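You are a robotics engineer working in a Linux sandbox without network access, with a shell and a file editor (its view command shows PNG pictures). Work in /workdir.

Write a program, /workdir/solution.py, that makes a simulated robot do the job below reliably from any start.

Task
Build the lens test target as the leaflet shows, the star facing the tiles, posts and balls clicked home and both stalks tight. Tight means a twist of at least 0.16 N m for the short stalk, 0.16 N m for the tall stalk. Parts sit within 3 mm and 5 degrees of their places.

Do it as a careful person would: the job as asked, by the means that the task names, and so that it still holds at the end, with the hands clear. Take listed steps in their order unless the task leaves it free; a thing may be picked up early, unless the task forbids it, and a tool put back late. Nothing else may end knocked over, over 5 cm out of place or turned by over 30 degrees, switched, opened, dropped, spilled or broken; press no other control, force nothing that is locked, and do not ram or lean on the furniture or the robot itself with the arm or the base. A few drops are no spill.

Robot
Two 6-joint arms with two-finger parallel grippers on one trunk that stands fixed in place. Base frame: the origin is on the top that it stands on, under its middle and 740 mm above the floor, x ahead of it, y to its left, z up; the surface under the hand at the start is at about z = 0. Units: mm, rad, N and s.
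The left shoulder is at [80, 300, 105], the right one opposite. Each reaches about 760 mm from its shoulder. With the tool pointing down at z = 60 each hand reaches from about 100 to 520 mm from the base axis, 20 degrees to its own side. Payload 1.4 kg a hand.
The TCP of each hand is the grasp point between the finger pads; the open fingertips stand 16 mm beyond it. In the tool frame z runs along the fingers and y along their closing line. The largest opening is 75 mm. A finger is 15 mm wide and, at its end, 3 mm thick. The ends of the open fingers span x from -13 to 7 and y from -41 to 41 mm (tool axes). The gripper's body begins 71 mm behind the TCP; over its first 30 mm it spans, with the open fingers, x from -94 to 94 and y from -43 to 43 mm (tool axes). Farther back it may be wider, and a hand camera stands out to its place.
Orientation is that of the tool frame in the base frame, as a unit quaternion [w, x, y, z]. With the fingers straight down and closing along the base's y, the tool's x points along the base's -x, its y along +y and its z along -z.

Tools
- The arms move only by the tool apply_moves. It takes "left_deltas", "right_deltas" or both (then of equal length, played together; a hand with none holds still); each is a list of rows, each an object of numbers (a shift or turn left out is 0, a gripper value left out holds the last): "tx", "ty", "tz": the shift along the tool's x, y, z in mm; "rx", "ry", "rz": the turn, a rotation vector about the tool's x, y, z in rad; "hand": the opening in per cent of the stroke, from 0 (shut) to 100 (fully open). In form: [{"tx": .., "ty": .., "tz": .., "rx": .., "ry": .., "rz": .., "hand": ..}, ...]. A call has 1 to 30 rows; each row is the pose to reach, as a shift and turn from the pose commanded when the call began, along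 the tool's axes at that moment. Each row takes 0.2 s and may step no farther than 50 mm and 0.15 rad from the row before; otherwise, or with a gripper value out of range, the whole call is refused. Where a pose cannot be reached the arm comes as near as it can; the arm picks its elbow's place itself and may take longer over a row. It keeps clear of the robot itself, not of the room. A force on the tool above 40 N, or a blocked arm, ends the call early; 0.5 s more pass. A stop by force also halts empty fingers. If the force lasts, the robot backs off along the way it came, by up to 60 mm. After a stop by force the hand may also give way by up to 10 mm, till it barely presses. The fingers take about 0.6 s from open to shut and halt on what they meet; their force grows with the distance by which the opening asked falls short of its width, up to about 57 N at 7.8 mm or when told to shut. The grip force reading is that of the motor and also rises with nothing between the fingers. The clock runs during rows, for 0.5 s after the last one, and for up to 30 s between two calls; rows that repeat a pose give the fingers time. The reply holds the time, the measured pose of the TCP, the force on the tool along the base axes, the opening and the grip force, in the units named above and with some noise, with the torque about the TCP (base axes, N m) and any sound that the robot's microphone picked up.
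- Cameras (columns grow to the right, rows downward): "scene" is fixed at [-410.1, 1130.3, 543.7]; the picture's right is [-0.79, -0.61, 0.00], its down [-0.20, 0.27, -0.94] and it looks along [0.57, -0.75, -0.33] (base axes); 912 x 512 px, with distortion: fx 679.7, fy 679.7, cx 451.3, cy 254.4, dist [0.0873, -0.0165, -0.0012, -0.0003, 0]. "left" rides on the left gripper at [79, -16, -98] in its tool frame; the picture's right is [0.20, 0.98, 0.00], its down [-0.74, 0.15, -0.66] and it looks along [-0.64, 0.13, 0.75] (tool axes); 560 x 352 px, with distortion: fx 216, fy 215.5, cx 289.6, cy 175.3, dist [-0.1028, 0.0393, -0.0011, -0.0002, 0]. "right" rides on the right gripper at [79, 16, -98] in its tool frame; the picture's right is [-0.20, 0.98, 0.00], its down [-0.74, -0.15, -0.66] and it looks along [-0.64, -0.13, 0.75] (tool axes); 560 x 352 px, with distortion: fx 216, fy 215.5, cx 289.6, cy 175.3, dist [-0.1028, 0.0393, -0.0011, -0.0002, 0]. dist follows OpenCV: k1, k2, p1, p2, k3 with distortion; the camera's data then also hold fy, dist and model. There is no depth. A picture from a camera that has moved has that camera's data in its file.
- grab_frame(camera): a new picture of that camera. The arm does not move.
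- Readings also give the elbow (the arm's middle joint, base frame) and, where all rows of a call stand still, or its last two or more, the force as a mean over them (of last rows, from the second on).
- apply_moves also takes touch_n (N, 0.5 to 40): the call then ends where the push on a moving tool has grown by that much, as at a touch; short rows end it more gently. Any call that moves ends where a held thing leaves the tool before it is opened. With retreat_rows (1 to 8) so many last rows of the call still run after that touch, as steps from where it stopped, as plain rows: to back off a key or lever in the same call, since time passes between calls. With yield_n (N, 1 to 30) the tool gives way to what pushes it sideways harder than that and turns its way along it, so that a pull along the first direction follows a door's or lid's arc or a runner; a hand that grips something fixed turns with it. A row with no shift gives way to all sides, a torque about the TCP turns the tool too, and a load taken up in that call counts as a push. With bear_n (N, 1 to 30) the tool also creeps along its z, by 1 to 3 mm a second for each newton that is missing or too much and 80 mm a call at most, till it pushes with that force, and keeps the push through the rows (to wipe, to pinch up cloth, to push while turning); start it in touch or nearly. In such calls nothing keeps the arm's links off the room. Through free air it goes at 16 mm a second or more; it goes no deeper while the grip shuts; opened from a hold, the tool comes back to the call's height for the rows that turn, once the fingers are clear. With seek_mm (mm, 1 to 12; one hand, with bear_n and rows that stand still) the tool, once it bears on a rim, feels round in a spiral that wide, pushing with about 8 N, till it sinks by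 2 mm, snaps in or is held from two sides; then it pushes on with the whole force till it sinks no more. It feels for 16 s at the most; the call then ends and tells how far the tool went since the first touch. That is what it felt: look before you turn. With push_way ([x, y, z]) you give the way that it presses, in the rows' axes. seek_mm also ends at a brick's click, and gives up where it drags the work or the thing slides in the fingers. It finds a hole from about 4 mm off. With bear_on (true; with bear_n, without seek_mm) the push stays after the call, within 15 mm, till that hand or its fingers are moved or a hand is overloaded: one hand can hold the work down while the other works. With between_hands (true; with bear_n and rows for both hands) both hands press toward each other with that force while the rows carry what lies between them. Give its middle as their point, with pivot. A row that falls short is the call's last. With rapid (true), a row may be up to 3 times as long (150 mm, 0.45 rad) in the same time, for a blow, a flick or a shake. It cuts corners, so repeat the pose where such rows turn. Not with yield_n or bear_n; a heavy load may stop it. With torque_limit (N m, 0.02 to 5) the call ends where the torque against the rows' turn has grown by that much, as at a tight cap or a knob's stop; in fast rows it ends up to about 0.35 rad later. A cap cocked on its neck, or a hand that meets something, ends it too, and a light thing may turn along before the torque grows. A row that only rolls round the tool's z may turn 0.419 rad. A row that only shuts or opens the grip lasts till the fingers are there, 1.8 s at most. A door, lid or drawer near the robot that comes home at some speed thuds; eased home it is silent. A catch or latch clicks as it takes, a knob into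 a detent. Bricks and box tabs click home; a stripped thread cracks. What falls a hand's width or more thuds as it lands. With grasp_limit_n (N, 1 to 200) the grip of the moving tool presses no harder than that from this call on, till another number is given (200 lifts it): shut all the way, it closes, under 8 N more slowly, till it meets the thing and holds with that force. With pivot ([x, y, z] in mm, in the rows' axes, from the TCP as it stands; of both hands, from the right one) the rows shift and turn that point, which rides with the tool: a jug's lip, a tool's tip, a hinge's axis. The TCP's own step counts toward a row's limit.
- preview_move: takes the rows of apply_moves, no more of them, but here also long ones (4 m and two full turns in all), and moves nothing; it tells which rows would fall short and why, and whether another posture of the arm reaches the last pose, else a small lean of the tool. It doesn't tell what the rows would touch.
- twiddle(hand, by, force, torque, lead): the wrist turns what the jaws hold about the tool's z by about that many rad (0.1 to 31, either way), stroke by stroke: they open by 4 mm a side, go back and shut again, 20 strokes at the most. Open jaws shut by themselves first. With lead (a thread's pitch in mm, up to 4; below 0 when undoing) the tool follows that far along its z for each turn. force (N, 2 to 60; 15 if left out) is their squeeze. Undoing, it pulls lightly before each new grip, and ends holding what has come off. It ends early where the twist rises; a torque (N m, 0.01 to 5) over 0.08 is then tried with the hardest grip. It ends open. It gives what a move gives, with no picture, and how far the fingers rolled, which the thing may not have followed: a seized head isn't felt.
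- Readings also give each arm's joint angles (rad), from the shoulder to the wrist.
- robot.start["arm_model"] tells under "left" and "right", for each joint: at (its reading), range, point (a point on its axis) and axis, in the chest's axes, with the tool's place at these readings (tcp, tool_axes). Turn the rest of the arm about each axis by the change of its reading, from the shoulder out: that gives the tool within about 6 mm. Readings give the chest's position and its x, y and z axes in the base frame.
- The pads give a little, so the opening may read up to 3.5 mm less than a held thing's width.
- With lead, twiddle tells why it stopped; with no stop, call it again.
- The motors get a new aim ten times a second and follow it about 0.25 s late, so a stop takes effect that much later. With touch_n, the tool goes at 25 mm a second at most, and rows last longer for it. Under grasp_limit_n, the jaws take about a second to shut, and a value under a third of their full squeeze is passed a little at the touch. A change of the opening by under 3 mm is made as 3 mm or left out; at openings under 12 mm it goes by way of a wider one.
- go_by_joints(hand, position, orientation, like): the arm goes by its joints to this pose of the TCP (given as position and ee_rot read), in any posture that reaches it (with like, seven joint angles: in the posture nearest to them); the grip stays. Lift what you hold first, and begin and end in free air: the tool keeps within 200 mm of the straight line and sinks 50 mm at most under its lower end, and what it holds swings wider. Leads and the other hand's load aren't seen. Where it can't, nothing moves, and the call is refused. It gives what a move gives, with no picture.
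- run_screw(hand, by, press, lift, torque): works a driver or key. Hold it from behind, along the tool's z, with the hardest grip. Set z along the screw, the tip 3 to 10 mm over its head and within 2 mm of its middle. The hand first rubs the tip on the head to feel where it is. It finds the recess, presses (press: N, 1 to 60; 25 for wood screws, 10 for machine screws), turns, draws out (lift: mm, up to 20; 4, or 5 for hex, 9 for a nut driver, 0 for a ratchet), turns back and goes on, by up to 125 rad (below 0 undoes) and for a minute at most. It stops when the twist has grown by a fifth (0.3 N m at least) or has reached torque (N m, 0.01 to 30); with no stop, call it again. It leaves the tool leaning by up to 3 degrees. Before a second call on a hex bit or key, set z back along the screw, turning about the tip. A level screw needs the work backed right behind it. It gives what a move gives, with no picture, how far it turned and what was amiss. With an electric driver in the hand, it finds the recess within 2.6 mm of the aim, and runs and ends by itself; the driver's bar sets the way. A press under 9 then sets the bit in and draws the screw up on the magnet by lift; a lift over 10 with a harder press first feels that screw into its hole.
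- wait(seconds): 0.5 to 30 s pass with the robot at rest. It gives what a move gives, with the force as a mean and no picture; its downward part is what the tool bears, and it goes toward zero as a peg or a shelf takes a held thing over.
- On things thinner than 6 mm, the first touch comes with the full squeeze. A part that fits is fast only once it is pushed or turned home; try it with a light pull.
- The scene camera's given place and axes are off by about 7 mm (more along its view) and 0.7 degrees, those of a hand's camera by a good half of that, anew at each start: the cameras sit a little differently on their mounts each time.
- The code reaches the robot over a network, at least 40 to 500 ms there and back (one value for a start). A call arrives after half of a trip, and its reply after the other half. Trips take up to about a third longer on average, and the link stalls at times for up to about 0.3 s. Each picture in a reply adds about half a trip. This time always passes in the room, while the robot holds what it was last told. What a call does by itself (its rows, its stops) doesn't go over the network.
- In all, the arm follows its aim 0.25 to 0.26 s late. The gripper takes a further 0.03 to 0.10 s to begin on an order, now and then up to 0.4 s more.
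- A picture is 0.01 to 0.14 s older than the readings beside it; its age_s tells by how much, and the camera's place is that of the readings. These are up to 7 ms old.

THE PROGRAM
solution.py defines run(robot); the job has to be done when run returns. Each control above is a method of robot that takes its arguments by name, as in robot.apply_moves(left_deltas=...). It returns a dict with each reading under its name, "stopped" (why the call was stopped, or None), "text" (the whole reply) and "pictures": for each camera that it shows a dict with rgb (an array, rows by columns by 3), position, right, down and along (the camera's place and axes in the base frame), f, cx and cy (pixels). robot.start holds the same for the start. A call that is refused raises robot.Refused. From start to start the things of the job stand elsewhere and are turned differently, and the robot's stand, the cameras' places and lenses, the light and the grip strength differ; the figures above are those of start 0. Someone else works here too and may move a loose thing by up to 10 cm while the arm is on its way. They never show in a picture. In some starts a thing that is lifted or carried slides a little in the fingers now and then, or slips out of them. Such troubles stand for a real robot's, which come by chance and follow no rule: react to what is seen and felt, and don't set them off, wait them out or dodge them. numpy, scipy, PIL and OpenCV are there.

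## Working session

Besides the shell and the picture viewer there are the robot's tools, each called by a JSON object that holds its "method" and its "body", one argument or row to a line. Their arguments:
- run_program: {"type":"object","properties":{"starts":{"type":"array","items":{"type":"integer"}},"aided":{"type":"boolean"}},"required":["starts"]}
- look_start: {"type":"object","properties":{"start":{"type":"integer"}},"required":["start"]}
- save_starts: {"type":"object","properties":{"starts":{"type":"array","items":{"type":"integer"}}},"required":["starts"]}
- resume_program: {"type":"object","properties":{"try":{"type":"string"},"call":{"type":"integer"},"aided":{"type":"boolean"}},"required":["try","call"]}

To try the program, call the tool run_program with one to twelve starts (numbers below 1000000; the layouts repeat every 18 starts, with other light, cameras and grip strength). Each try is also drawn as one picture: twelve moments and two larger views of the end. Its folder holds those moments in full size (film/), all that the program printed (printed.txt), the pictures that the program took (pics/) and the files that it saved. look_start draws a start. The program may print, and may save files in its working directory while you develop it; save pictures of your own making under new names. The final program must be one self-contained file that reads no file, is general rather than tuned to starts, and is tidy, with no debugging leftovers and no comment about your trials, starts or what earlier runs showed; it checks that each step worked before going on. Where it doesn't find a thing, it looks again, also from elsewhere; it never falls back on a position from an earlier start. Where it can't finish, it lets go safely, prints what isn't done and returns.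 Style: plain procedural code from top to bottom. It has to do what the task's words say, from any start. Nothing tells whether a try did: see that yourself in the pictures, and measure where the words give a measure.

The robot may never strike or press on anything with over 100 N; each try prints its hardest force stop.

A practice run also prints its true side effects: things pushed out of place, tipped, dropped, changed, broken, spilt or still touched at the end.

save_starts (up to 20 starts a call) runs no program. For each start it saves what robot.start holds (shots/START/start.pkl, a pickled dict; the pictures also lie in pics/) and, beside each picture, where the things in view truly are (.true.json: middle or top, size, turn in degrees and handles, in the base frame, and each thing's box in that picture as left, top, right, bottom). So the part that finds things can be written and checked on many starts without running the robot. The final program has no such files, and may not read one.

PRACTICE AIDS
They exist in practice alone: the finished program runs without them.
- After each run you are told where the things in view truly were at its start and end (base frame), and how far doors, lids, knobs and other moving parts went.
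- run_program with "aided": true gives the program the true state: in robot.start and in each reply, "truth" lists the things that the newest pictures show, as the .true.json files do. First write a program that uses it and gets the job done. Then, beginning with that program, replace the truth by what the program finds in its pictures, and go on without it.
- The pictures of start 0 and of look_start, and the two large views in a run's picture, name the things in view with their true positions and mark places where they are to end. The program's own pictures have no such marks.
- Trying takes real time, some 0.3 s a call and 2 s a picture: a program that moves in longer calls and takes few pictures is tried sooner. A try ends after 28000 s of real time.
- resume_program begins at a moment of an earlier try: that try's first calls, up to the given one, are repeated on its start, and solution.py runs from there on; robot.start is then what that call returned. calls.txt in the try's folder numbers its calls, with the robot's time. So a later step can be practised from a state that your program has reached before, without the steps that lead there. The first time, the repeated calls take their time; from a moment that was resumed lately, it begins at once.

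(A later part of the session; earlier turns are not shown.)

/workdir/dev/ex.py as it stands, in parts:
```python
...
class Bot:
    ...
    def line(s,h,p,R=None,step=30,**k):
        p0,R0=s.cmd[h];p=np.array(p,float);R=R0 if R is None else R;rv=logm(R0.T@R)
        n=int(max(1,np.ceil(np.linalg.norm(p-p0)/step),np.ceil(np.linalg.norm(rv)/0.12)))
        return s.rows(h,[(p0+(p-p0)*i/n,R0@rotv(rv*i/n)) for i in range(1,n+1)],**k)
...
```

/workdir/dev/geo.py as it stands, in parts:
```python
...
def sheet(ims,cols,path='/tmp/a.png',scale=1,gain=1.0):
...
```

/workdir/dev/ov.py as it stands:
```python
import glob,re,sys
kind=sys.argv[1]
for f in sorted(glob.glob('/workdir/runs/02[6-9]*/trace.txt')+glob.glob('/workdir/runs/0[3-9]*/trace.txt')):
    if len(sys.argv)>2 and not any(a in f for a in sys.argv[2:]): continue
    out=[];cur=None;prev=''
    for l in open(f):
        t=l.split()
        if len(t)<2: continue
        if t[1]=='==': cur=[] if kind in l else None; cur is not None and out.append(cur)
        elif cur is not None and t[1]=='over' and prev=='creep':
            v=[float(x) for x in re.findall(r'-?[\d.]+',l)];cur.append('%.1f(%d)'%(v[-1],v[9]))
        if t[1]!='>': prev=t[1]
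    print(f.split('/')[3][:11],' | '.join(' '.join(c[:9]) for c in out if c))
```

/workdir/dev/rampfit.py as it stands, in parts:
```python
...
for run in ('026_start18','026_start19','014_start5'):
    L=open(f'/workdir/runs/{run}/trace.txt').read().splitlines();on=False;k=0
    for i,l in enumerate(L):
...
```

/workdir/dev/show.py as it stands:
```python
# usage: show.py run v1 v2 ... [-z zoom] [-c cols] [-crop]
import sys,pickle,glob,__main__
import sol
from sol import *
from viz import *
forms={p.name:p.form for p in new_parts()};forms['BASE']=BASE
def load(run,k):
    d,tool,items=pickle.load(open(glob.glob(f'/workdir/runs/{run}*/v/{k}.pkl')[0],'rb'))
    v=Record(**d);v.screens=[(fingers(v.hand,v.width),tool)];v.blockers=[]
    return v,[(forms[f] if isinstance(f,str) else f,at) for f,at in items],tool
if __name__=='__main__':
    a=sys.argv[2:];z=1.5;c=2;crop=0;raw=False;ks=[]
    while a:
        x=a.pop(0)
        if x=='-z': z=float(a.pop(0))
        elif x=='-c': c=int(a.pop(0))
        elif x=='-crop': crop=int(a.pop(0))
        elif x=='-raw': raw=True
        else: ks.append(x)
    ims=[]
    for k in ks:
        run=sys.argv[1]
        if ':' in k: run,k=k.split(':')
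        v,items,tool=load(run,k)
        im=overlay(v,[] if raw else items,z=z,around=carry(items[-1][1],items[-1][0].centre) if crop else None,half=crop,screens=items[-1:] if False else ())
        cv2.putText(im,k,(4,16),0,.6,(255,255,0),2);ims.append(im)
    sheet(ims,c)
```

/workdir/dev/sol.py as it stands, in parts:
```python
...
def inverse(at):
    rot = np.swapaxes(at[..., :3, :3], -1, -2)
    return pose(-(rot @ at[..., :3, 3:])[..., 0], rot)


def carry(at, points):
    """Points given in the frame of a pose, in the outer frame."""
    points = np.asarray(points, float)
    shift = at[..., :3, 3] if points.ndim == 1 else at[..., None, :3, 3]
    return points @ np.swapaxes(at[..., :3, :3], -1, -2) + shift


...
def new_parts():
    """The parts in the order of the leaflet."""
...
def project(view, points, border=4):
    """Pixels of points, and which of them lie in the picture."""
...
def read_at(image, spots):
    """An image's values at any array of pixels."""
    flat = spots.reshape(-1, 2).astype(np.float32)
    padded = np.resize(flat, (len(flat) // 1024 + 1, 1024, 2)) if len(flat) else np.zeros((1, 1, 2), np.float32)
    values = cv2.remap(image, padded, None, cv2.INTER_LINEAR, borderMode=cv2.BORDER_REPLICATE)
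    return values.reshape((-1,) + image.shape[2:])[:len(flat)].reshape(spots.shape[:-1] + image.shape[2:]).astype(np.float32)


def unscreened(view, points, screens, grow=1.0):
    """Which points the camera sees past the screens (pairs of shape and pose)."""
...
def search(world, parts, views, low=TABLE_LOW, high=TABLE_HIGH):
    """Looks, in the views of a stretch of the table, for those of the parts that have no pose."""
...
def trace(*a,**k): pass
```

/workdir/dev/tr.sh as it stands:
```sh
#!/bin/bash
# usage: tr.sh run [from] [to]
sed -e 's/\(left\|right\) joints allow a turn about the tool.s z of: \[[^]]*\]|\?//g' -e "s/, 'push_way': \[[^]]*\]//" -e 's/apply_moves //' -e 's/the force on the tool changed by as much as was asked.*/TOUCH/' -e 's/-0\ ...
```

View /tmp/a.png

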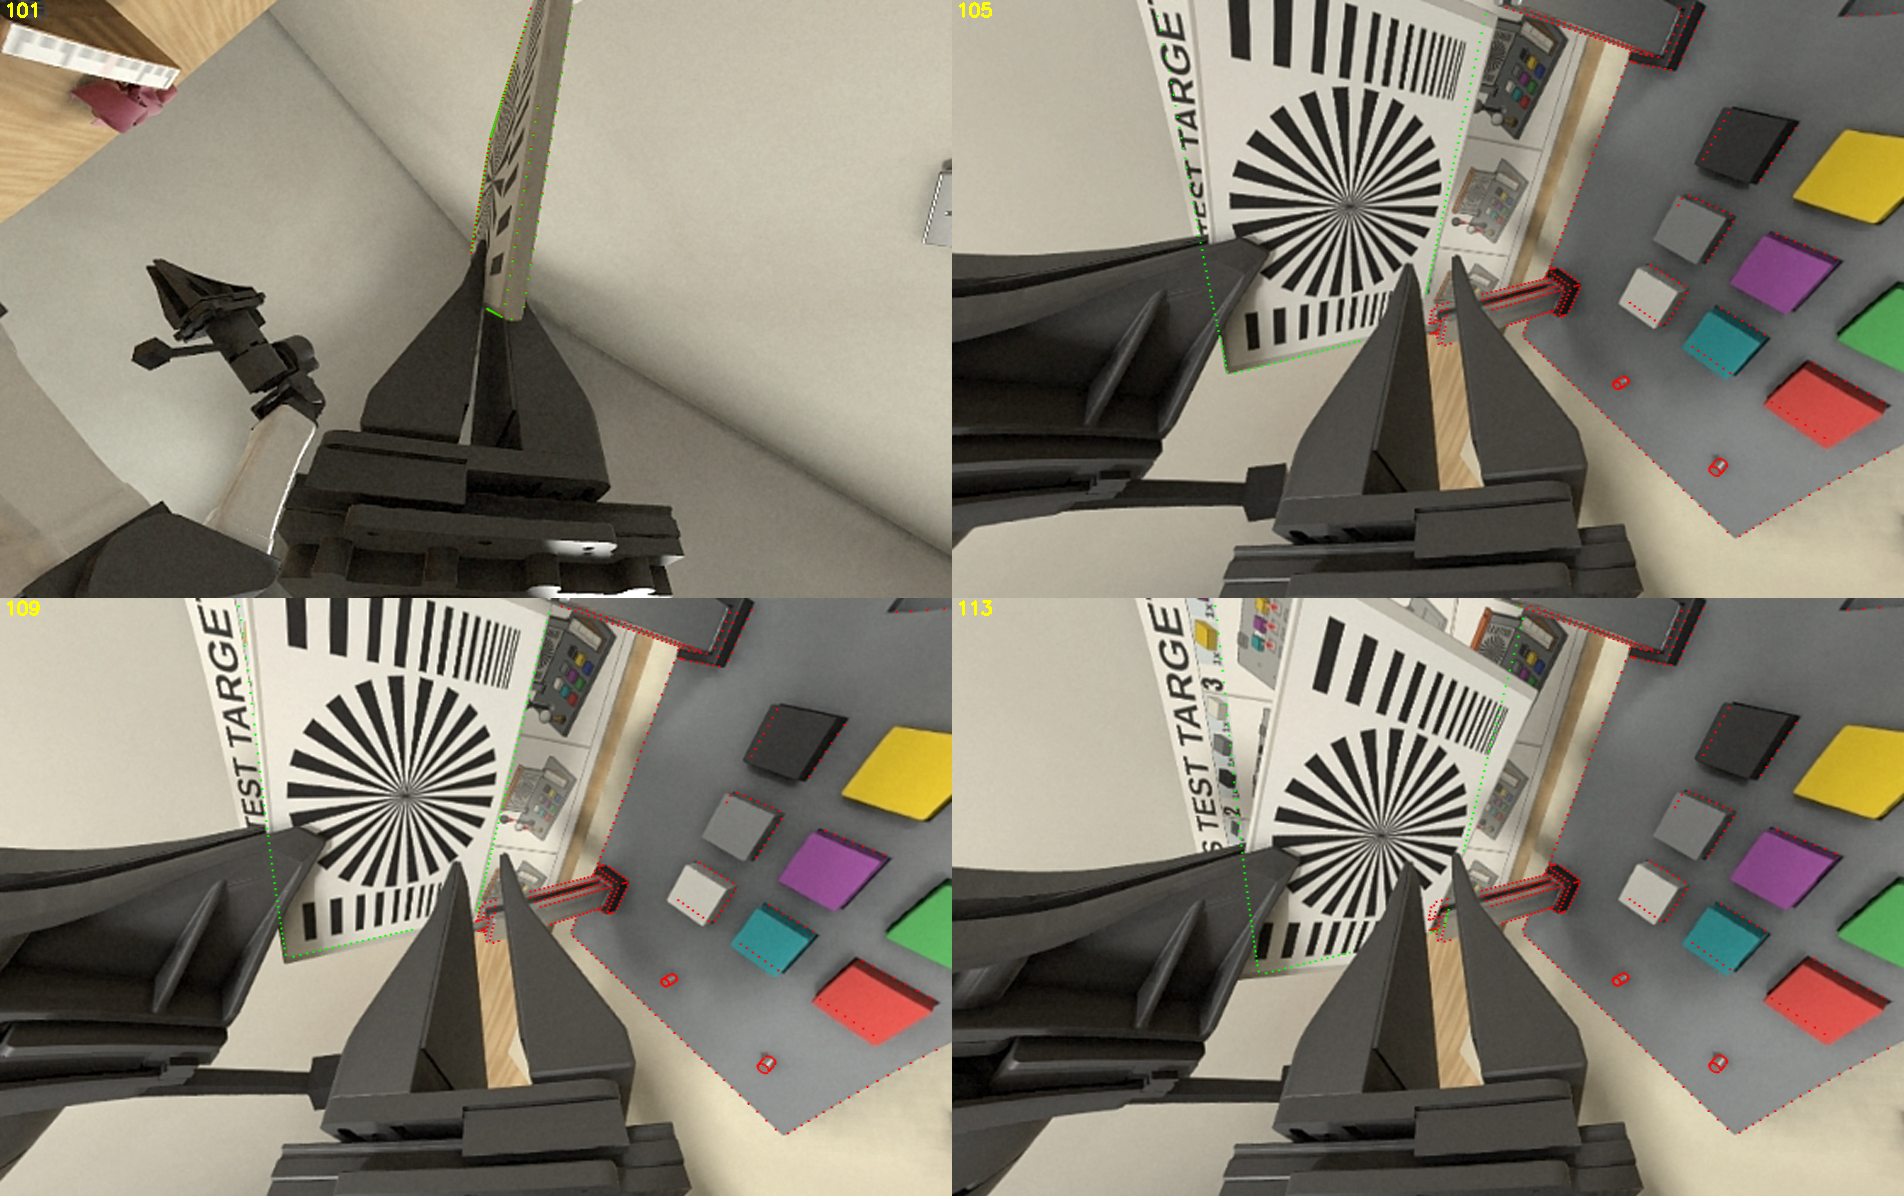

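```bash
cd /workdir/runs; grep -H "seated star chart" */trace.txt | cut -c1-170 | tail -30; grep -H "witness" 02[5-8]*/trace.txt | wc -l; cat ../dev/viz.py ../dev/c0.py; ls 027_start21 027_start21/pics | head -30
```

```text
014_start5/trace.txt:183 seated star chart 0.33 [0.0 -0.0 0.0 -0.0 -0.0 0.1] <v24>
026_start18/trace.txt:387 seated star chart 0.00 0 free 0.85 [-7.8 2.7 11.9 1.0 0.9 -2.1] <v85>
026_start18/trace.txt:398 seated star chart 0.87 467 free 0.85 [0.1 0.2 2.3 0.0 -1.0 0.1] <v90>
026_start19/trace.txt:389 seated star chart 0.00 0 free 0.83 [-2.3 3.1 12.9 0.1 2.0 3.3] <v96>
026_start19/trace.txt:401 seated star chart 0.72 452 free 0.87 [-0.1 -5.6 3.0 0.1 -0.7 0.1] <v101>
026_start20/trace.txt:401 seated star chart 0.00 0 free 0.00 [0.0 0.0 0.0 0.0 0.0 0.0] <v96>
026_start20/trace.txt:415 seated star chart 0.41 471 free 0.36 [-1.2 -6.4 0.4 -0.2 0.8 -0.6] <v101>
026_start22/trace.txt:522 seated star chart 0.00 0 free 0.99 [2.2 3.2 14.2 1.4 -1.7 -0.8] <v120>
026_start22/trace.txt:533 seated star chart 0.80 514 free 0.84 [0.2 -2.4 2.8 0.4 -0.4 0.3] <v125>
027_start21/trace.txt:321 seated star chart 0.74 130 free 0.84 [-4.0 8.4 6.8 -0.8 -1.8 -0.8] <v79>
027_start21/trace.txt:709 seated star chart 0.86 213 free 0.97 [-0.1 0.2 3.0 -0.2 0.2 -0.1] <v162>
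027_start23/trace.txt:395 seated star chart 0.94 158 free 0.90 [-0.4 -0.1 1.7 0.2 -0.7 -0.2] <v87>
027_start23/trace.txt:1020 seated star chart 0.98 192 free 0.98 [0.1 0.1 3.3 0.2 0.5 0.0] <v173>
027_start24/trace.txt:375 seated star chart 0.92 107 free 0.93 [1.4 -4.2 -0.3 0.6 -0.3 -0.3] <v87>
027_start24/trace.txt:740 seated star chart 0.99 165 free 0.99 [0.4 0.1 2.6 -0.3 -0.3 -0.6] <v166>
027_start25/trace.txt:493 seated star chart 0.84 120 free 0.86 [0.1 5.9 2.4 -0.8 -0.4 -0.3] <v98>
028_start26/trace.txt:783 seated star chart 0.36 140 free 0.46 [-1.3 0.6 -0.3 -4.1 -4.5 -5.8] <v152>
028_start26/trace.txt:794 seated star chart 0.26 520 free 0.33 [4.6 2.7 12.4 -0.3 -2.3 -0.1] <v157>
028_start26/trace.txt:802 seated star chart 0.26 509 free 0.30 [-0.2 -7.5 -0.3 0.7 -0.3 -0.7] <v162>
028_start28/trace.txt:645 seated star chart 0.54 133 free 0.55 [-2.1 -0.2 -0.7 -1.5 1.9 -2.1] <v128>
028_start29/trace.txt:381 seated star chart 0.88 128 free 0.89 [0.4 -0.1 1.4 0.1 -0.4 0.1] <v87>
173
import numpy as np,cv2,sol
from geo import sheet
np.set_printoptions(precision=2,suppress=True,linewidth=170)
def overlay(view,items,z=2,box=None,gain=1.4,around=None,half=70,raw=False,screens=()):
    a=(255*np.clip(view.rgb/255.*gain,0,1)**0.8).astype(np.uint8);o=np.zeros(2)
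    if around is not None:
        u=sol.project(view,np.array(around,float))[0].round().astype(int);H,W=a.shape[:2]
        x=int(np.clip(u[0]-half,0,W-2*half));y=int(np.clip(u[1]-half,0,H-2*half));box=(x,y,x+2*half,y+2*half)
    if box: a=a[box[1]:box[3],box[0]:box[2]];o=np.array(box[:2])
    a=np.ascontiguousarray(cv2.resize(a,None,fx=z,fy=z,interpolation=cv2.INTER_CUBIC))
    cols=[(255,0,0),(0,255,0),(0,200,255),(255,0,255),(255,255,0)]
    for k,(form,at) in enumerate(items):
        keep=view.screens
        if raw: view.screens=[]
        P=sol.seen_edges(view,form,at,screens)[0];view.screens=keep
        for p in sol.project(view,sol.carry(at,P))[0]:
            cv2.circle(a,tuple(int(round(x)) for x in ((p-o+.5)*z-.5)*8),4 if z<3 else 7,cols[k%5],-1,cv2.LINE_AA,3)
    return a
import pickle,sys,glob,__main__
import sol
from sol import *
np.set_printoptions(precision=1,suppress=True,linewidth=170)
def calls(run):
    f=open(glob.glob(f'/workdir/runs/{run}*/calls.pkl')[0],'rb');out=[]
    try:
        while 1: out.append(pickle.load(f))
    except EOFError: return out
def world_at(run,n):
    fs=sorted(glob.glob(f'/workdir/runs/{run}*/w/*.pkl'),key=lambda f:int(f.split('/')[-1][:-4]))
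    f=[f for f in fs if int(f.split('/')[-1][:-4])<=n][-1]
    return _renew(pickle.load(open(f,"rb"))[0])
_t=open("/workdir/dev/t_common.py").read();exec(_t[_t.index("def _renew"):_t.index("def _load")])
027_start21:
calls.pkl
calls.txt
film
film.png
pics
printed.txt
replies.txt
solution.py
trace.txt
v
w

027_start21/pics:
000_left.json
000_left.png
000_right.json
000_right.png
000_scene.json
000_scene.png
006_left.json
006_left.png
009_left.json
009_left.png
011_left.json
011_left.png
013_left.json
013_left.png
016_left.json
016_left.png
```

```bash
cd /workdir/dev; export OMP_NUM_THREADS=1; cat > rc.py <<'E'
import re,glob,sys
from show import *
ims=[];R=5
ys,zs=np.meshgrid(np.arange(84,-84,-1/R),np.arange(106,-4,-1/R))
P=np.stack([np.full_like(ys,-2),ys,zs],-1)
seat=[p for p in new_parts() if p.kind=='chart'][0].seat
cands=[]
for run in ['027_start21','027_start23','027_start24','028_start29','027_start25','026_start18','026_start19','026_start22']:
    on=False
    for l in open(f'/workdir/runs/{run}/trace.txt'):
        if 'saved rail' in l: on=True
        m=re.search(r' base ([\d.]+) (\d+).*<v(\d+)>',l)
        if on and m and float(m[1])>.55 and int(m[2])>200:
            v,items,tool=load(run,m[3]);at=items[0][1]@seat
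            eye=carry(inverse(at),v.at[:3,3])-[0,0,51]
            u,ok=project(v,carry(at,P[::20,::20]))
            seen=unscreened(v,carry(at,P[::20,::20].reshape(-1,3)),v.screens).mean()
            cands.append((-eye[0]/np.linalg.norm(eye)**2*ok.mean()**3*seen**3,run,m[3]))
cands.sort(reverse=True)
for s,run,k in cands[:6]:
    v,items,tool=load(run,k);at=items[0][1]@seat
    im=read_at(v.rgb,project(v,carry(at,P))[0]).astype(np.uint8)
    im=(255*np.clip(im/255*1.4,0,1)**.8).astype(np.uint8).copy()
    for y in (-79,0,79): cv2.line(im,(int((84-y)*R),0),(int((84-y)*R),1000),(255,0,0),1)
    for z in (0,51,102): cv2.line(im,(0,int((106-z)*R)),(1000,int((106-z)*R)),(255,0,0),1)
    cv2.putText(im,run+k,(4,16),0,.6,(255,255,0),2);ims.append(im);print(s,run,k)
sheet(ims,2)
E
python3 rc.py
```

```text
0.0034727901119724945 027_start24 135
0.0034149634935466845 027_start23 138
0.003173465431748567 027_start24 140
0.0031646096661184283 027_start23 143
0.0028784250642125793 027_start25 242
0.0028001539847491794 027_start24 104
```

View /tmp/a.png

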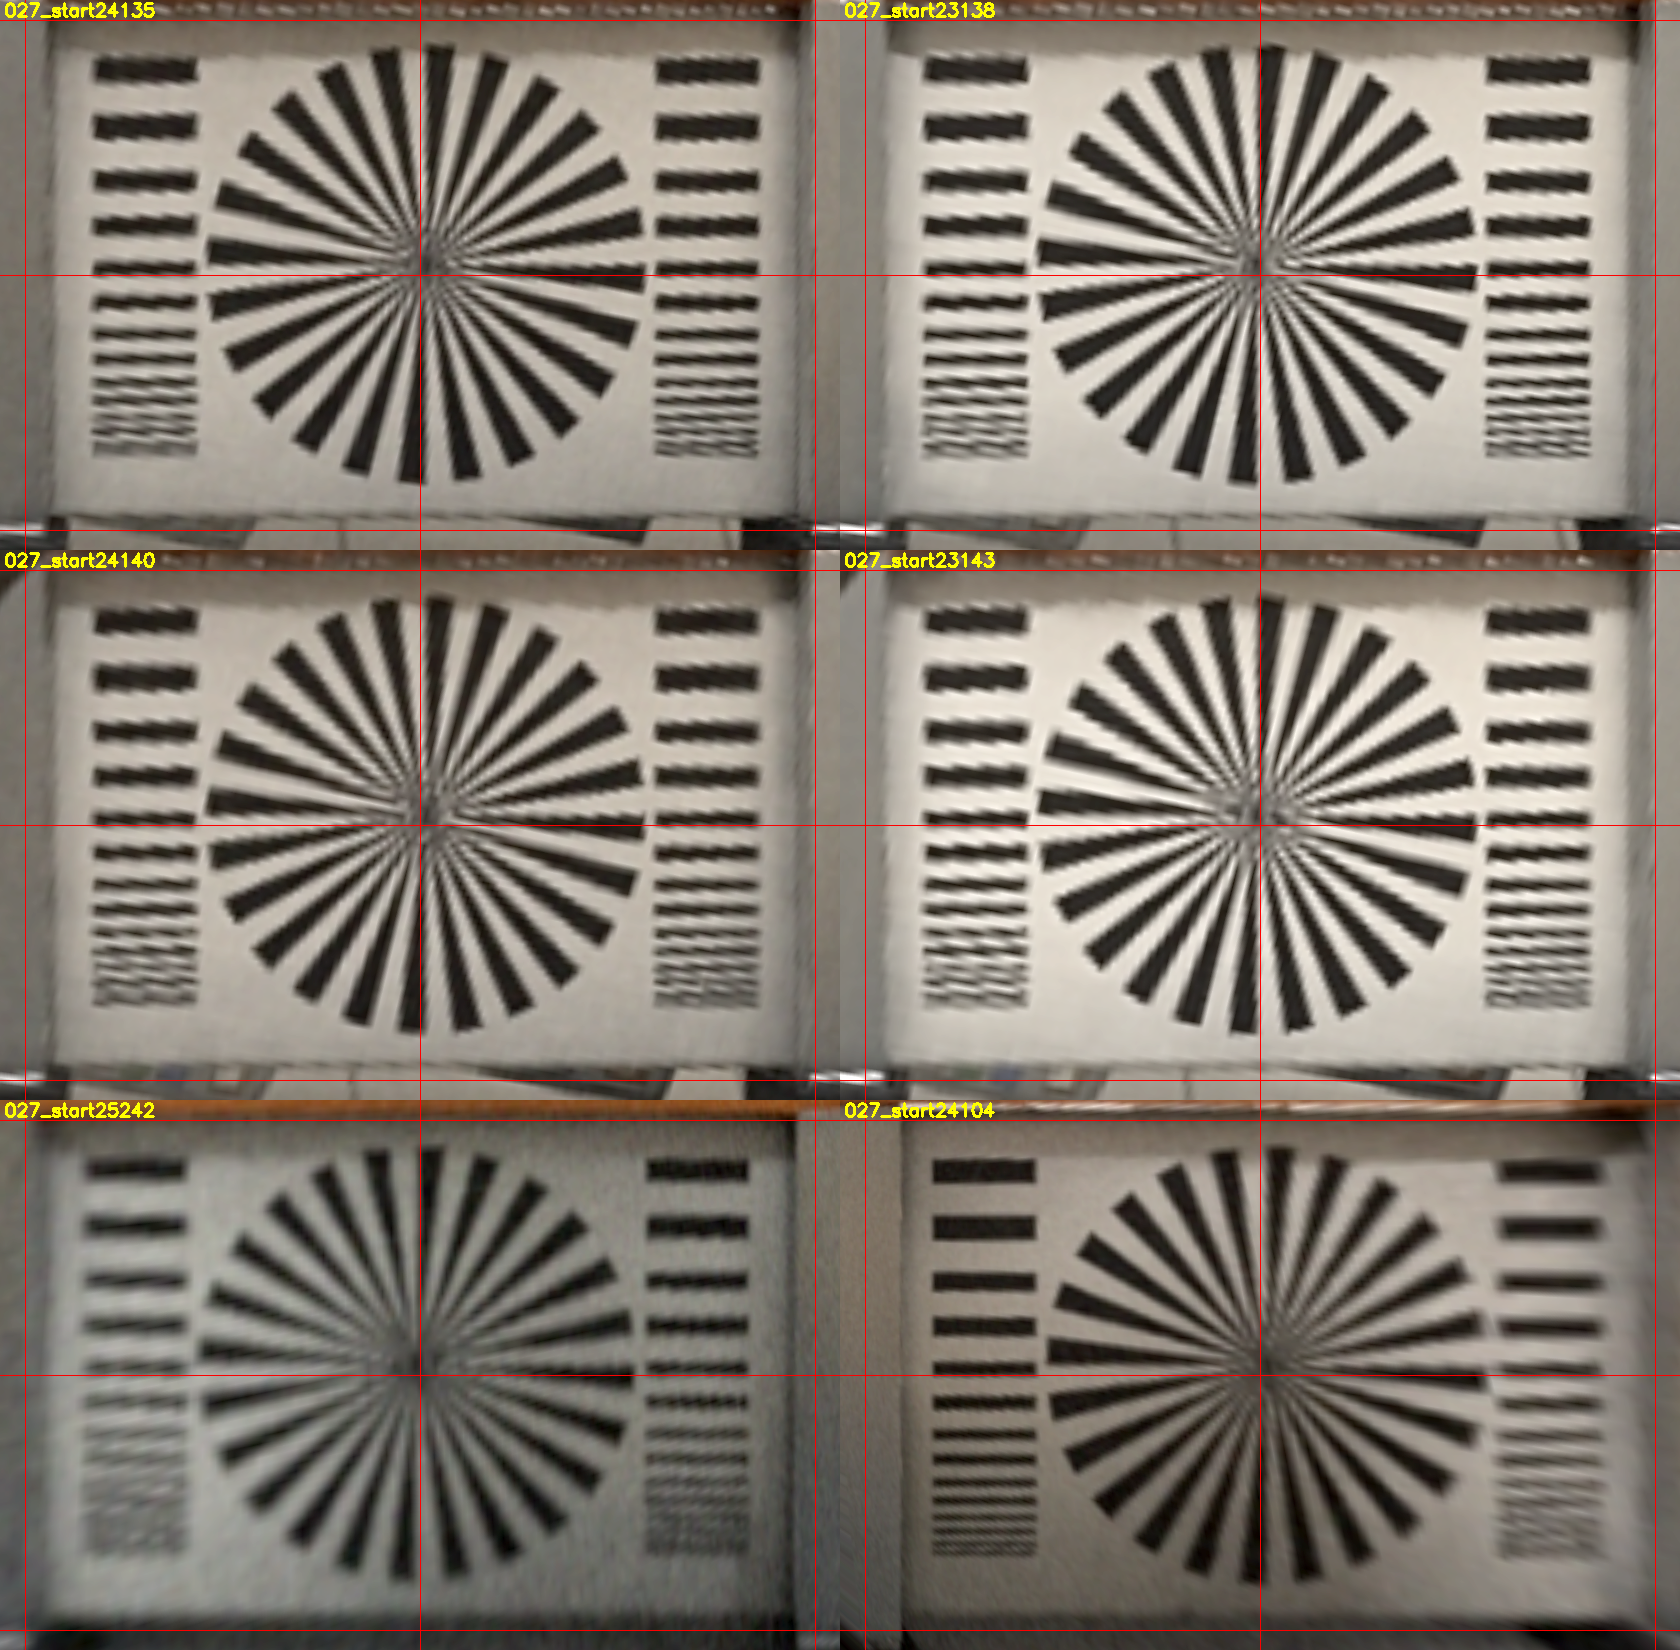

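```bash
cd /workdir; python3 - <<'E'
import json,glob
seen=0
for f in sorted(glob.glob('shots/*/pics/*.true.json'))[:60]:
    d=json.load(open(f))
    it=d if isinstance(d,list) else d.get('things',d)
    for t in it:
        if 'chart' in json.dumps(t) and seen<4: print(f,t);seen+=1
E
cat src/74_search.py
```

```text
shots/0/pics/000_left.true.json {'name': 'star chart', 'centre': [482.0, -140.0, 59.0], 'size': [158.0, 4.0, 102.0], 'yaw': -90.0, 'tilt': 4, 'foot_top_z': [8.0, 110.0]}
shots/0/pics/000_right.true.json {'name': 'star chart', 'centre': [482.0, -140.0, 59.0], 'size': [158.0, 4.0, 102.0], 'yaw': -90.0, 'tilt': 4, 'foot_top_z': [8.0, 110.0], 'box': [371, 133, 582, 207]}
shots/0/pics/000_scene.true.json {'name': 'star chart', 'centre': [482.0, -140.0, 59.0], 'size': [158.0, 4.0, 102.0], 'yaw': -90.0, 'tilt': 4, 'foot_top_z': [8.0, 110.0], 'box': [454, 213, 474, 252]}
shots/1/pics/000_left.true.json {'name': 'star chart', 'centre': [482.0, -290.0, 59.0], 'size': [158.0, 4.0, 102.0], 'yaw': -90.0, 'tilt': 4, 'foot_top_z': [8.0, 110.0]}


# ---------------------------------------------------------------- finding the parts

CELL = 3.0
LEVELS = (7, 20, 45, 75, 100)


def floor_at(world, points):
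    """The height of the table, the mat or the plate under points."""
    def over(form, at):
        local = carry(inverse(at), points)[..., :2]
        return ((local > form.low[:2]) & (local < form.high[:2])).all(-1)

    return np.where(over(BASE, world.base), BASE_TOP, MAT_TOP * over(MAT, world.mat))


def known_things(world, without=None):
    """What may hide a part: pairs of shape and pose."""
    return [(BASE, world.base), (HOLDERS, world.mat), (LEAFLET, world.mat)] + loose_things(world, without)


def likeness(tint, colour):
    """From 0 to 1: how like a colour, and how unlike the bare mat and table, the tints are."""
    def near(name):
        mean, spread = np.array(COLOURS[name], np.float32)
        return np.exp(-((((tint - mean) / spread) ** 2).sum(-1) / 5) ** 2)

    return near(colour) * (1 - np.maximum(near("mat"), near("table")))


def tint_map(world, views, low, high, screens):
    """The median tints that the views show, past the screens, at points on some levels over the floor."""
    grid = level_grid(CELL, low, high)
    grid[..., 2] = floor_at(world, grid)
    images, levels = [tints(view, world.arms[view.hand].white, screens) for view in views], []
    for height in LEVELS:
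        rows = []
        for strip in np.array_split(grid + height * EZ, 4):
            stack = np.sort([tints_at(view, image, strip) for view, image in zip(views, images)], 0)
            count = np.isfinite(stack).sum(0, keepdims=True)
            middle = sum(np.take_along_axis(stack, index, 0)[0] for index in ((count - 1) // 2, count // 2)) / 2
            rows.append(np.where(count[0] > 1, middle, 0))
        levels.append(np.concatenate(rows))
    return Record(points=grid, tints=levels)


def resting(form, rest):
    """The tilted shape with its middle over the origin and its lowest point on z = 0."""
    lowest = min(carry(rest, piece.corners)[:, 2].min() - piece.bevel for piece in form.solids)
    return shifted(rest, -np.r_[carry(rest, form.centre)[:2], lowest])


def candidates(chart, part, count=3):
    """The poses in which the part's sections best match the map, for each way that it can lie."""
    form, found = part.form, []
    colours = sorted({piece.colour for piece in form.solids} - {None})
    fields = {colour: [likeness(tint, colour) for tint in chart.tints] for colour in colours}
    patch = level_grid(CELL / 2, [-form.radius - 12] * 2, [form.radius + 12] * 2).reshape(-1, 3)
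    for rest in (resting(form, rest) for rest in part.rests):
        local = carry(inverse(rest), np.concatenate([patch + height * EZ for height in LEVELS]))
        away, sections = distances(form, local, 20).reshape(len(LEVELS), -1), []
        for colour in colours:
            own = distances(shape([piece for piece in form.solids if piece.colour == colour]), local, 20).reshape(away.shape)
            inside, around = own < 1, (away > 6) & (own < 14)
            values = (inside / (inside.sum() + 1) - 0.6 * around / (around.sum() + 1)) / len(colours)
            sections += [(field, patch[row != 0], row[row != 0]) for field, row in zip(fields[colour], values) if row.any()]
        yaws = np.arange(0, 2 * np.pi, 7 / form.radius) if tilt(rest) > 0.1 or not form.round_z else [0]
        best, best_yaw = np.zeros((2,) + chart.points.shape[:2])
        for yaw in yaws:
            score = sum(swept(*section, yaw, CELL) for section in sections)
            best, best_yaw = np.maximum(score, best), np.where(score > best, yaw, best_yaw)
        for _ in range(count):
            cell = np.unravel_index(best.argmax(), best.shape)
            found.append((best[cell], pose(chart.points[cell], turn(best_yaw[cell] * EZ)) @ rest))
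            best[np.linalg.norm(chart.points - chart.points[cell], axis=-1) < 20] = 0
    top = max(score for score, _ in found)
    return [at for score, at in found if score > max(0.08, 0.5 * top)]


def glitters(form, at, views, screens):
    """Whether the brightness on a ball departs from smooth shading, as on a mirror; None if too little of it shows."""
    flat = np.vstack([ring(radius, 0, count=3 * radius) for radius in range(2, 15, 2)])
    cap, centre = flat + np.sqrt(19 ** 2 - (flat ** 2).sum(1, keepdims=True)) * EZ, carry(at, BALL_MIDDLE * EZ)
    misses = []
    for view in views:
        points = centre + cap @ swing(EZ, view.at[:3, 3] - centre).T
        spots, seen = project(view, points)
        seen &= unscreened(view, points, view.screens + screens + [(shape(form.solids[1:]), at)], 2)
        if seen.mean() > 0.5:
            light, terms = np.log(read_at(view.rgb, spots[seen]) + 3).mean(1), np.c_[cap, np.ones(len(cap))][seen]
            misses.append(np.median(np.abs(light - terms @ np.linalg.lstsq(terms, light, rcond=None)[0])))
    return bool(np.median(misses) > 0.065) if misses else None


def colour_match(form, at, views, screens):
    """From 0 to 1: how well the views show the colours of the shape's solids, and show them nowhere round it."""
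    matches, spills = [], [0.0]
    painted = [piece for piece in form.solids if piece.colour]
    if painted[0].ball and glitters(form, at, views, screens) is (painted[0].colour != "mirror"):
        return 0.0
    for piece in painted:
        middle = piece.corners.mean(0)
        inner = middle + 6 * np.vstack([np.eye(3), -np.eye(3)]) if piece.ball else middle + 0.6 * (piece.corners - middle)
        others = [(shape([other]), at) for other in painted if other.colour != piece.colour]
        points, values = carry(at, inner), []
        for view in views:
            values.extend(likeness(tints_at(view, view.tint, points[unscreened(view, points, screens + others)]), piece.colour))
        matches.append((np.nansum(values) + 0.5) / (np.isfinite(values).sum() + 1))
    for view in views:
        points, ways, _, contour = seen_edges(view, form, at, screens)
        points, ways = carry(at, points[contour]), ways[contour] @ at[:3, :3].T
        beyond = points + np.cross(ways, view.at[:3, 3] - points) * 3.5 / view.lens[0]
        tint = tints_at(view, view.tint, beyond[unscreened(view, beyond, screens + [(form, at)], 0)])
        spills.extend(np.max([likeness(tint, piece.colour) for piece in painted], 0))
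    return np.mean(matches) * (1 - np.nanmean(spills)) ** 2


def best_views(world, views, form, at, screens, count):
    """The views that show a shape largest."""
    sizes = [len(seen_edges(view, form, at, screens)[0]) / np.linalg.norm(view.at[:3, 3] - carry(at, form.centre)) ** 2
             for view in views]
    chosen = [views[index] for index in np.argsort(sizes)[::-1][:count] if sizes[index] > 0.2 * max(sizes)]
    for view in chosen:
        if not hasattr(view, "tint"):
            view.tint = tints(view, world.arms[view.hand].white)
    return chosen


def rivals(world, part, at):
    """The poses that are easily mistaken for this one."""
    form, middle = part.form, carry(at, part.form.centre)
    if part.kind not in ("tile", "ball"):
        length = at[:3, np.argmax(form.high - form.low)]
        turned = [at @ spin(EZ, angle * DEG) for angle in (45, 90, 135)] if part.kind == "post" else []
        return turned + [shifted(at, length * slide) for slide in (-15, -7, 7, 15) if abs(length[2]) < 0.7]
    spot = pose([*middle[:2], floor_at(world, middle)])
    yaws = (0, 30, 60, 90, 120, 150) if part.kind == "tile" else range(0, 360, 40)
    return [spot @ spin(EZ, yaw * DEG) @ resting(form, rest) for rest in part.rests
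            for yaw in (yaws if tilt(rest) > 0.1 else yaws[:1 if form.round_z else 3])]


def appraise(world, part, starts, views, prior=belief((6, 6, 4), (5, 5, 15)), slack=1.2, rounds=3):
    """Fits a part from several first poses, then from the rivals of the best.
    Gives the result whose edges and colours agree best, with that score."""
    screens, best = known_things(world, part), Record(score=0.0, support=0.0)
    for _ in range(rounds):
        before = best.score
        for at in starts:
            near = best_views(world, views, part.form, at, screens, 5)
            result = fit_shape(part.form, at, near, (7, 5, 3, 2), prior, None, screens, slack)
            if result.support > best.score and room(carry(result.at, part.form.centre)[None], np.zeros(1), screens) > 0:
                result.colour = colour_match(part.form, result.at, near, screens)
                result.score = result.support * (0.2 + 0.8 * result.colour) * result.count / (result.count + 20)
                best = result if result.score > best.score else best
        if best.score < before + 0.03 or best.score > 0.7:
            return best
        starts = rivals(world, part, best.at)
    return best
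```

```bash
cd /workdir; python3 - <<'E'
import json,glob
seen={}
for f in sorted(glob.glob('shots/*/pics/*.true.json')):
    d=json.load(open(f))
    it=d if isinstance(d,list) else d.get('things',d)
    for t in it:
        n=t['name'].split()[-1]
        if n=='chart': seen.setdefault('yaws',set()).add((t['yaw'],t.get('tilt')))
        if n not in seen: seen[n]=1;print(t)
print(seen['yaws'])
E
sed -n 1,75p src/72_base.py; cd dev; python3 ov.py chart 027 028 | tail -30
```

```text
{'name': 'target base', 'centre': [380.0, 130.0, 24.0], 'size': [300.0, 200.0, 32.0], 'yaw': -90.0, 'tilt': 0, 'foot_top_z': [8.0, 40.0], 'box': [-24, -21, 281, 167]}
{'name': 'white tile', 'centre': [458.0, 528.0, 17.0], 'size': [28.0, 28.0, 18.0], 'yaw': 34.0, 'tilt': 0, 'foot_top_z': [8.0, 26.0], 'box': [443, 153, 474, 183]}
{'name': 'star chart', 'centre': [482.0, -140.0, 59.0], 'size': [158.0, 4.0, 102.0], 'yaw': -90.0, 'tilt': 4, 'foot_top_z': [8.0, 110.0]}
{'name': 'orange rail', 'centre': [209.0, 82.0, 14.0], 'size': [200.0, 20.0, 12.0], 'yaw': 92.0, 'tilt': 0, 'foot_top_z': [8.0, 20.0]}
{'name': 'focus ramp', 'centre': [387.0, -313.0, 40.0], 'size': [36.0, 100.0, 68.0], 'yaw': -5.0, 'tilt': 7, 'foot_top_z': [0.0, 79.0]}
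{'name': 'grooved post', 'centre': [420.0, -70.0, 74.0], 'size': [20.0, 16.0, 131.0], 'yaw': -90.0, 'tilt': 0, 'foot_top_z': [8.0, 139.0]}
{'name': 'mirror ball', 'centre': [81.0, -147.0, 17.0], 'size': [38.0, 36.0, 45.0], 'yaw': -100.0, 'tilt': 77, 'foot_top_z': [-6.0, 39.0]}
{'name': 'short stalk', 'centre': [345.0, -220.0, 35.0], 'size': [25.0, 25.0, 54.0], 'yaw': -90.0, 'tilt': 0, 'foot_top_z': [8.0, 62.0]}
{(-90.0, 4)}


# ---------------------------------------------------------------- finding the base and calibrating on it

def measure_mount(arm, views):
    """Finds from the fingers' outline how the camera sits on the gripper."""
    views = [Record(**dict(vars(view), at=camera_mount(arm.name), screens=[])) for view in views]
    same = [view for view in views if abs(view.width - views[0].width) < 0.5][:3]
    anchor, prior = np.eye(4), belief(4, 0.4)
    starts = pose(list(itertools.product((-4, 0, 4), (-3, 3), (-4, 0, 4))))
    at = fits(fingers(arm.name, views[0].width), starts, same, (12, 8, 5, 3), prior, anchor).at
    for view in views:
        result = fit_shape(fingers(arm.name, view.width), at, [view], (3, 2), prior, anchor)
        if result.support > 0.5:
            at, anchor, prior = result.at, result.at, prior + result.info
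    arm.mount = inverse(at) @ camera_mount(arm.name)


def level_grid(step, low, high):
    x, y = np.meshgrid(np.arange(low[0], high[0], step), np.arange(low[1], high[1], step), indexing="ij")
    return np.stack([x, y, 0 * x], -1).astype(float)


def tints(view, white=(0, 0), screens=()):
    """A picture as brightness against the table, redness and blueness against the white, and roughness.
    It holds NaN where the robot or the screens hide the table."""
    height, width = view.rgb.shape[:2]
    spots = np.stack(np.meshgrid(np.arange(1.5, width, 4), np.arange(1.5, height, 4)), -1)
    flat = (spots - view.lens[2:]) / view.lens[:2]
    for _ in range(4):
        flat = flat + 0.8 * (spots - pixels(view, flat)) / view.lens[:2]
    rays = np.dstack([flat, np.ones(flat.shape[:2])]).reshape(-1, 3) @ view.at[:3, :3].T
    ground = view.at[:3, 3] + rays * view.at[2, 3] / np.maximum(-rays[:, 2:], 0.1)
    clear = unscreened(view, ground, view.screens + list(screens), 2).reshape(spots.shape[:2])
    table = clear & (np.abs(ground - [280, 0, 0]) < [340, 760, 1]).all(1).reshape(clear.shape)
    red, green, blue = cv2.split(np.log(cv2.GaussianBlur(view.rgb.astype(np.float32), (0, 0), 0.8) + 3))
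    level = np.percentile(green[2::4, 2::4][table if table.any() else ~table], 65)
    rough = cv2.blur(np.abs(green - cv2.blur(green, (5, 5))), (5, 5))
    image = np.dstack([green - level, red - green - white[0], blue - green - white[1], rough]).astype(np.float32)
    image[cv2.resize(clear.astype(np.float32), (width, height)) < 0.9] = np.nan
    return image


def tints_at(view, image, points):
    spots, inside = project(view, points, 1)
    return np.where(inside[..., None], read_at(image, spots), np.nan)


def mean_seen(values, least=0.3):
    """The mean over the first axis of all that is not NaN."""
    return np.nansum(values, 0) / (np.isfinite(values).sum(0) + least)


def swept(field, points, values, yaw, step):
    """For each cell of a level field, the sum of the values times the field at the points round it."""
    cells = np.round(points[:, :2] @ turn(yaw * EZ)[:2, :2].T / step).astype(int)
    half = np.abs(cells).max()
    kernel = np.zeros((2 * half + 1, 2 * half + 1), np.float32)
    np.add.at(kernel, tuple((cells + half).T), values)
    return cv2.filter2D(field.astype(np.float32), -1, kernel, borderType=cv2.BORDER_CONSTANT)


def plate_likeness(image):
    """The plate is darker and less red than the table and the mat."""
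    return np.clip(-2 * (image[..., :1] + image[..., 1:2]), 0, 1)


def guess_base(views):
    """The place of the plate, as far as uncalibrated views tell it."""
    grid = level_grid(6, (60, -660), (660, 660)) + BASE_TOP * EZ
    dark = mean_seen(np.array([plate_likeness(tints_at(view, tints(view), grid))[..., 0] for view in views]))
    patch = level_grid(3, (-135, -185), (136, 186)).reshape(-1, 3)
    inside = (np.abs(patch[:, :2]) < BASE.high[:2]).all(1)
    yaws = np.arange(-40, 41, 4) * DEG
    scores = np.array([swept(dark, patch, np.where(inside, 1 / inside.sum(), -1 / (~inside).sum()), yaw, 6) for yaw in yaws])
027_start21 52.4(2)
027_start23 98.8(3)
027_start24 98.4(3)
027_start25 99.5(2) 97.4(2)
028_start26 111.2(12) 109.1(10) 107.8(10) 113.1(11) 102.6(1) 98.7(2) 100.4(2) 108.6(9) 100.1(-4) | 98.3(4) 97.4(0) 96.9(2) 96.8(2) 97.5(2) 98.5(4) 99.7(4) 98.8(3) 97.4(4)
028_start27 
028_start28 79.3(5) 65.0(1) 69.2(-3) 68.1(2) 76.2(4) 66.8(1) 77.0(5) 69.2(1) 66.7(1)
028_start29 50.0(3)
```

```bash
cd /workdir/dev; cat ov.py; python3 ov.py tile 027 028 | cut -c1-420; python3 ov.py ramp 026 027 028 | cut -c1-300;  python3 ov.py rail 026 027 028 | cut -c1-400
```

```text
import glob,re,sys
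kind=sys.argv[1]
for f in sorted(glob.glob('/workdir/runs/02[6-9]*/trace.txt')+glob.glob('/workdir/runs/0[3-9]*/trace.txt')):
    if len(sys.argv)>2 and not any(a in f for a in sys.argv[2:]): continue
    out=[];cur=None;prev=''
    for l in open(f):
        t=l.split()
        if len(t)<2: continue
        if t[1]=='==': cur=[] if kind in l else None; cur is not None and out.append(cur)
        elif cur is not None and t[1]=='over' and prev=='creep':
            v=[float(x) for x in re.findall(r'-?[\d.]+',l)];cur.append('%.1f(%d)'%(v[-1],v[9]))
        if t[1]!='>': prev=t[1]
    print(f.split('/')[3][:11],' | '.join(' '.join(c[:9]) for c in out if c))
027_start21 -0.1(1) | 2.7(1) | 1.5(4) | 1.3(1) | 1.7(1) | 0.6(1) | 1.9(1) | 1.6(0) | 0.1(2)
027_start23 1.6(1) | 2.0(1) | 2.2(0) | 2.6(5) 3.1(6) 1.7(1) 3.3(6) 1.8(3) 2.7(7) 1.6(3) | 0.8(2) | 1.4(2) | 1.4(1) | 2.0(0) | 0.8(1)
027_start24 1.8(0) | 1.0(2) | 2.2(1) | 1.9(0) | 0.8(1) | 0.7(1) | 0.3(1) | 0.6(1) | -0.2(1)
027_start25 2.2(1) | 2.3(0) | -0.3(0) | 2.1(0) | 1.6(2) | 0.9(2) | 1.4(2) | 0.8(1) | -0.4(0)
028_start26 4.1(3) 3.6(2) 3.9(5) 2.6(3) 4.0(6) 4.2(4) 3.3(3) 6.4(7) 3.8(3) | 1.2(4) | 2.6(1) 2.2(0) | 1.2(1) | 2.0(0) | 1.9(2) | 0.7(0) | 0.4(1) | 0.4(1) | 0.7(1) | 2.2(1)
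028_start27 -1.0(2) | -0.1(1) | 3.4(0) 0.3(0) | 0.0(4) | 1.2(1) | 3.8(5) -0.2(0) | -0.2(1) | 0.3(1) | 3.1(4) | 1.4(1)
028_start28 3.1(0) | 3.5(5) 3.8(6) 2.2(2) 4.2(3) 2.9(1) | 2.0(3) 4.9(5) 2.4(2) 3.1(5) 3.6(1) 3.6(5) 5.5(7) 5.9(6) 5.3(8) | 2.1(9) | 1.2(1) | 1.0(3) | 2.9(0) | 4.2(5) 0.4(0) | 1.1(2) | 1.3(0) | 0.5(1)
028_start29 0.9(1) | 0.5(1) | 0.1(0) | 2.3(2) | -0.5(2) | 4.6(7) 0.7(1) | 0.4(2) | 2.0(1) | 1.0(1) | 1.1(1)
026_start18 5.8(5) 7.6(9) 8.9(9) 7.8(8) 10.2(14) 8.7(9) 10.2(12) 9.1(12) 8.9(11)
026_start19 2.9(9) | 6.3(5) 7.6(5) 7.9(4) 7.4(6) 8.8(6) 7.2(4) 9.2(8) 8.4(7) 7.1(4) | 2.0(7) | 5.2(-1) 6.7(7) 6.5(5) 2.9(1) 7.1(6) 5.4(3) 5.6(2) 4.9(3) 8.3(6) | 4.8(11) | 6.5(6) | 4.1(8)
026_start20 
026_start22 
027_start21 1.3(8) | 3.0(1)
027_start23 5.4(18) | 1.9(2)
027_start24 0.8(-1)
027_start25 1.4(1)
028_start26 
028_start27 
028_start28 
028_start29 
026_start18 3.8(1)
026_start19 3.7(1)
026_start20 
026_start22 
027_start21 4.6(0)
027_start23 4.2(2)
027_start24 3.9(2)
027_start25 4.3(1)
028_start26 
028_start27 
028_start28 16.2(8) 16.8(10) 15.4(8) 16.7(11) 17.4(10) 15.9(8) 17.9(11) 15.1(8) 14.0(6)
028_start29 13.5(10) 8.8(7) 7.7(6) 4.5(3) 10.8(10) 10.9(8) 11.2(8) 14.9(11) 16.3(14)
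```

```bash
cd /workdir/dev; W=150 ./tr.sh 028_start29 381 470 | grep -v "settle\|creep" | head -60
```

```text
381 base 0.59 260 [0.1 -0.4 0.2 -0.1 0.2 0.1] <v85>
381 base 0.63 271 [0.5 -1.4 0.6 0.1 -0.1 -0.3] <v86>
381 seated star chart 0.88 128 free 0.89 [0.4 -0.1 1.4 0.1 -0.4 0.1] <v87>
381 == saved rail
381 PLAN rail left 4.98 direct [0.0 58.2 17.3] [0.0 0.6 -0.8]
385 spot rail 0.67 0.86 [0.2 -1.1 -1.1 -1.2 -1.3 -0.8] <v88>
390    > {'touch_n': 12} F [-1.1 5.6 8.8] w 36.30 
393 in hand 0.90 93 [-0.4 0.2 2.4 1.1 0.4 0.4] free 0.92 [-0.7 1.8 2.5 1.0 0.7 0.3] <v89>
397 base 0.82 91 [-0.7 -0.2 1.0 -0.2 0 -0.3] <v90>
397 base 0.73 344 [1.8 -1.6 -1.8 -0.1 -0.1 -0.3] <v91>
397 in hand 0.68 268 [-0.7 1.6 1.1 0.5 3.2 0.6] free 0.69 [-0.7 1.7 1.1 0.5 3.3 0.6] <v92>
397 witness <v93>
402 over [0.5 -0.2 10.3 -0.2 -0.8 -0.2] F [3.8 0.2 10.8] -> 13.52
405 base 0.83 106 [-0.2 -0.3 0.5 -0.2 0.1 -0.1] <v94>
405 base 0.77 343 [1.4 -1.7 -1.8 -0.2 -0.1 -0.3] <v95>
405 in hand 0.74 254 [-0.8 1.3 2.8 2.2 3.2 0.8] free 0.76 [-0.8 1.4 2.7 2.2 3.5 0.8] <v96>
405 witness <v97>
410 over [1.5 0.3 6.6 -0.1 -0.5 0.2] F [5.7 -1.3 7.8] -> 8.80
416 over [0.1 -0.4 6.2 -0.2 -0.3 -0.1] F [4.9 -1.2 6.1] -> 7.74
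417 over [0.4 -0.2 2.2 -0.3 -1.1 0] F [5.3 -1.2 9.0] -> 4.86
417 over [0.4 -0.2 2.2 -0.3 -1.1 0] F [5.3 -1.2 9.0] -> 4.86
417 over [0.4 -0.2 2.2 -0.3 -1.1 0] F [5.3 -1.2 9.0] -> 4.86
418   press 3 [-1.1 0.1 -1.8] joints off [0.9 -9.8 17.4 -15.9 0.1 -0.5] trim [15.9 -0.1 0.5] lead 4.55
419   press 6 [1.7 -1.0 2.4] joints off [-1.3 -5.2 9.3 -6.1 -2.6 0.7] trim [22.0 2.6 -0.2] lead 11.67
419 over [-0.9 0.9 2.5 0 0.3 0.1] F [1.7 -1.0 2.4] -> 2.60
420 over [0.4 0.2 21.7 -0.3 -0.6 0.1] F [-4.2 1.2 -2.9] -> 21.71
425 over [0.3 0.5 4.1 -0.2 -0.2 -0.1] F [8.9 -1.8 3.2] -> 4.52
426 over [0.5 -0.6 2.2 -0.3 -0.3 -0.1] F [5.0 -0.2 8.4] -> 4.54
426 over [0.5 -0.6 2.2 -0.3 -0.3 -0.1] F [5.0 -0.2 8.4] -> 4.54
426 over [0.5 -0.6 2.2 -0.3 -0.3 -0.1] F [5.0 -0.2 8.4] -> 4.54
427   press 3 [-6.0 0.8 -2.6] joints off [0.1 -0.5 2.2 -2.3 -2.0 -4.7] trim [2.3 2.0 4.7] lead 4.49
428   press 6 [1.5 -1.3 4.7] joints off [3.4 1.4 -0.8 0.3 -7.8 -3.1] trim [2.0 9.8 7.9] lead 9.54
428 over [-0.7 -1.2 2.1 -0.2 0.4 -0.3] F [1.5 -1.3 4.7] -> 3.10
429 over [0.9 -0.7 22.7 -0.1 -0.3 -0.1] F [-5.8 1.4 -4.6] -> 22.72
431 base 0.79 78 [-0.3 0.1 0.5 -0.1 0.1 0] <v98>
431 base 0.77 344 [1.2 -1.7 -1.8 -0.1 -0.1 -0.2] <v99>
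431 in hand 0.35 255 [-0.2 1.9 1.2 2.5 0.8 1.0] free 0.72 [-1.5 2.3 8.4 7.4 2.9 1.6] <v100>
431 SLID
431 witness <v101>
436 over [0.8 0.7 7.5 0.1 -0.5 0.3] F [2.9 0.1 10.6] -> 10.83
442 over [-0.3 -0.2 8.4 -0.2 -0.6 0.2] F [4.9 1.3 8.4] -> 10.90
448 over [1.3 -0.2 8.6 -0.3 -1.1 0.1] F [4.6 -0.8 8.7] -> 11.18
452 base 0.82 46 [-0.5 0 0.3 -0.1 0.1 0] <v102>
452 base 0.67 314 [1.2 -2.2 -0.8 -0.3 0.2 -0.4] <v103>
452 in hand 0.69 179 [-0.7 0.3 2.6 2.8 -0.3 0.9] free 0.73 [0.4 4.3 2.5 2.5 -0.7 -0.4] <v104>
452 SLID
452 witness <v105>
457 over [0.2 -0.5 11.2 -0.2 -0.7 0.2] F [-1.4 -0.2 11.6] -> 14.95
463 over [0.6 -1.0 11.6 -0.2 -0.7 -0.3] F [1.8 0.1 14.2] -> 16.34
469 over [0.8 -0.2 11.7 -0.3 -1.1 0.2] F [3.5 -1.7 11.6] -> 15.48
```

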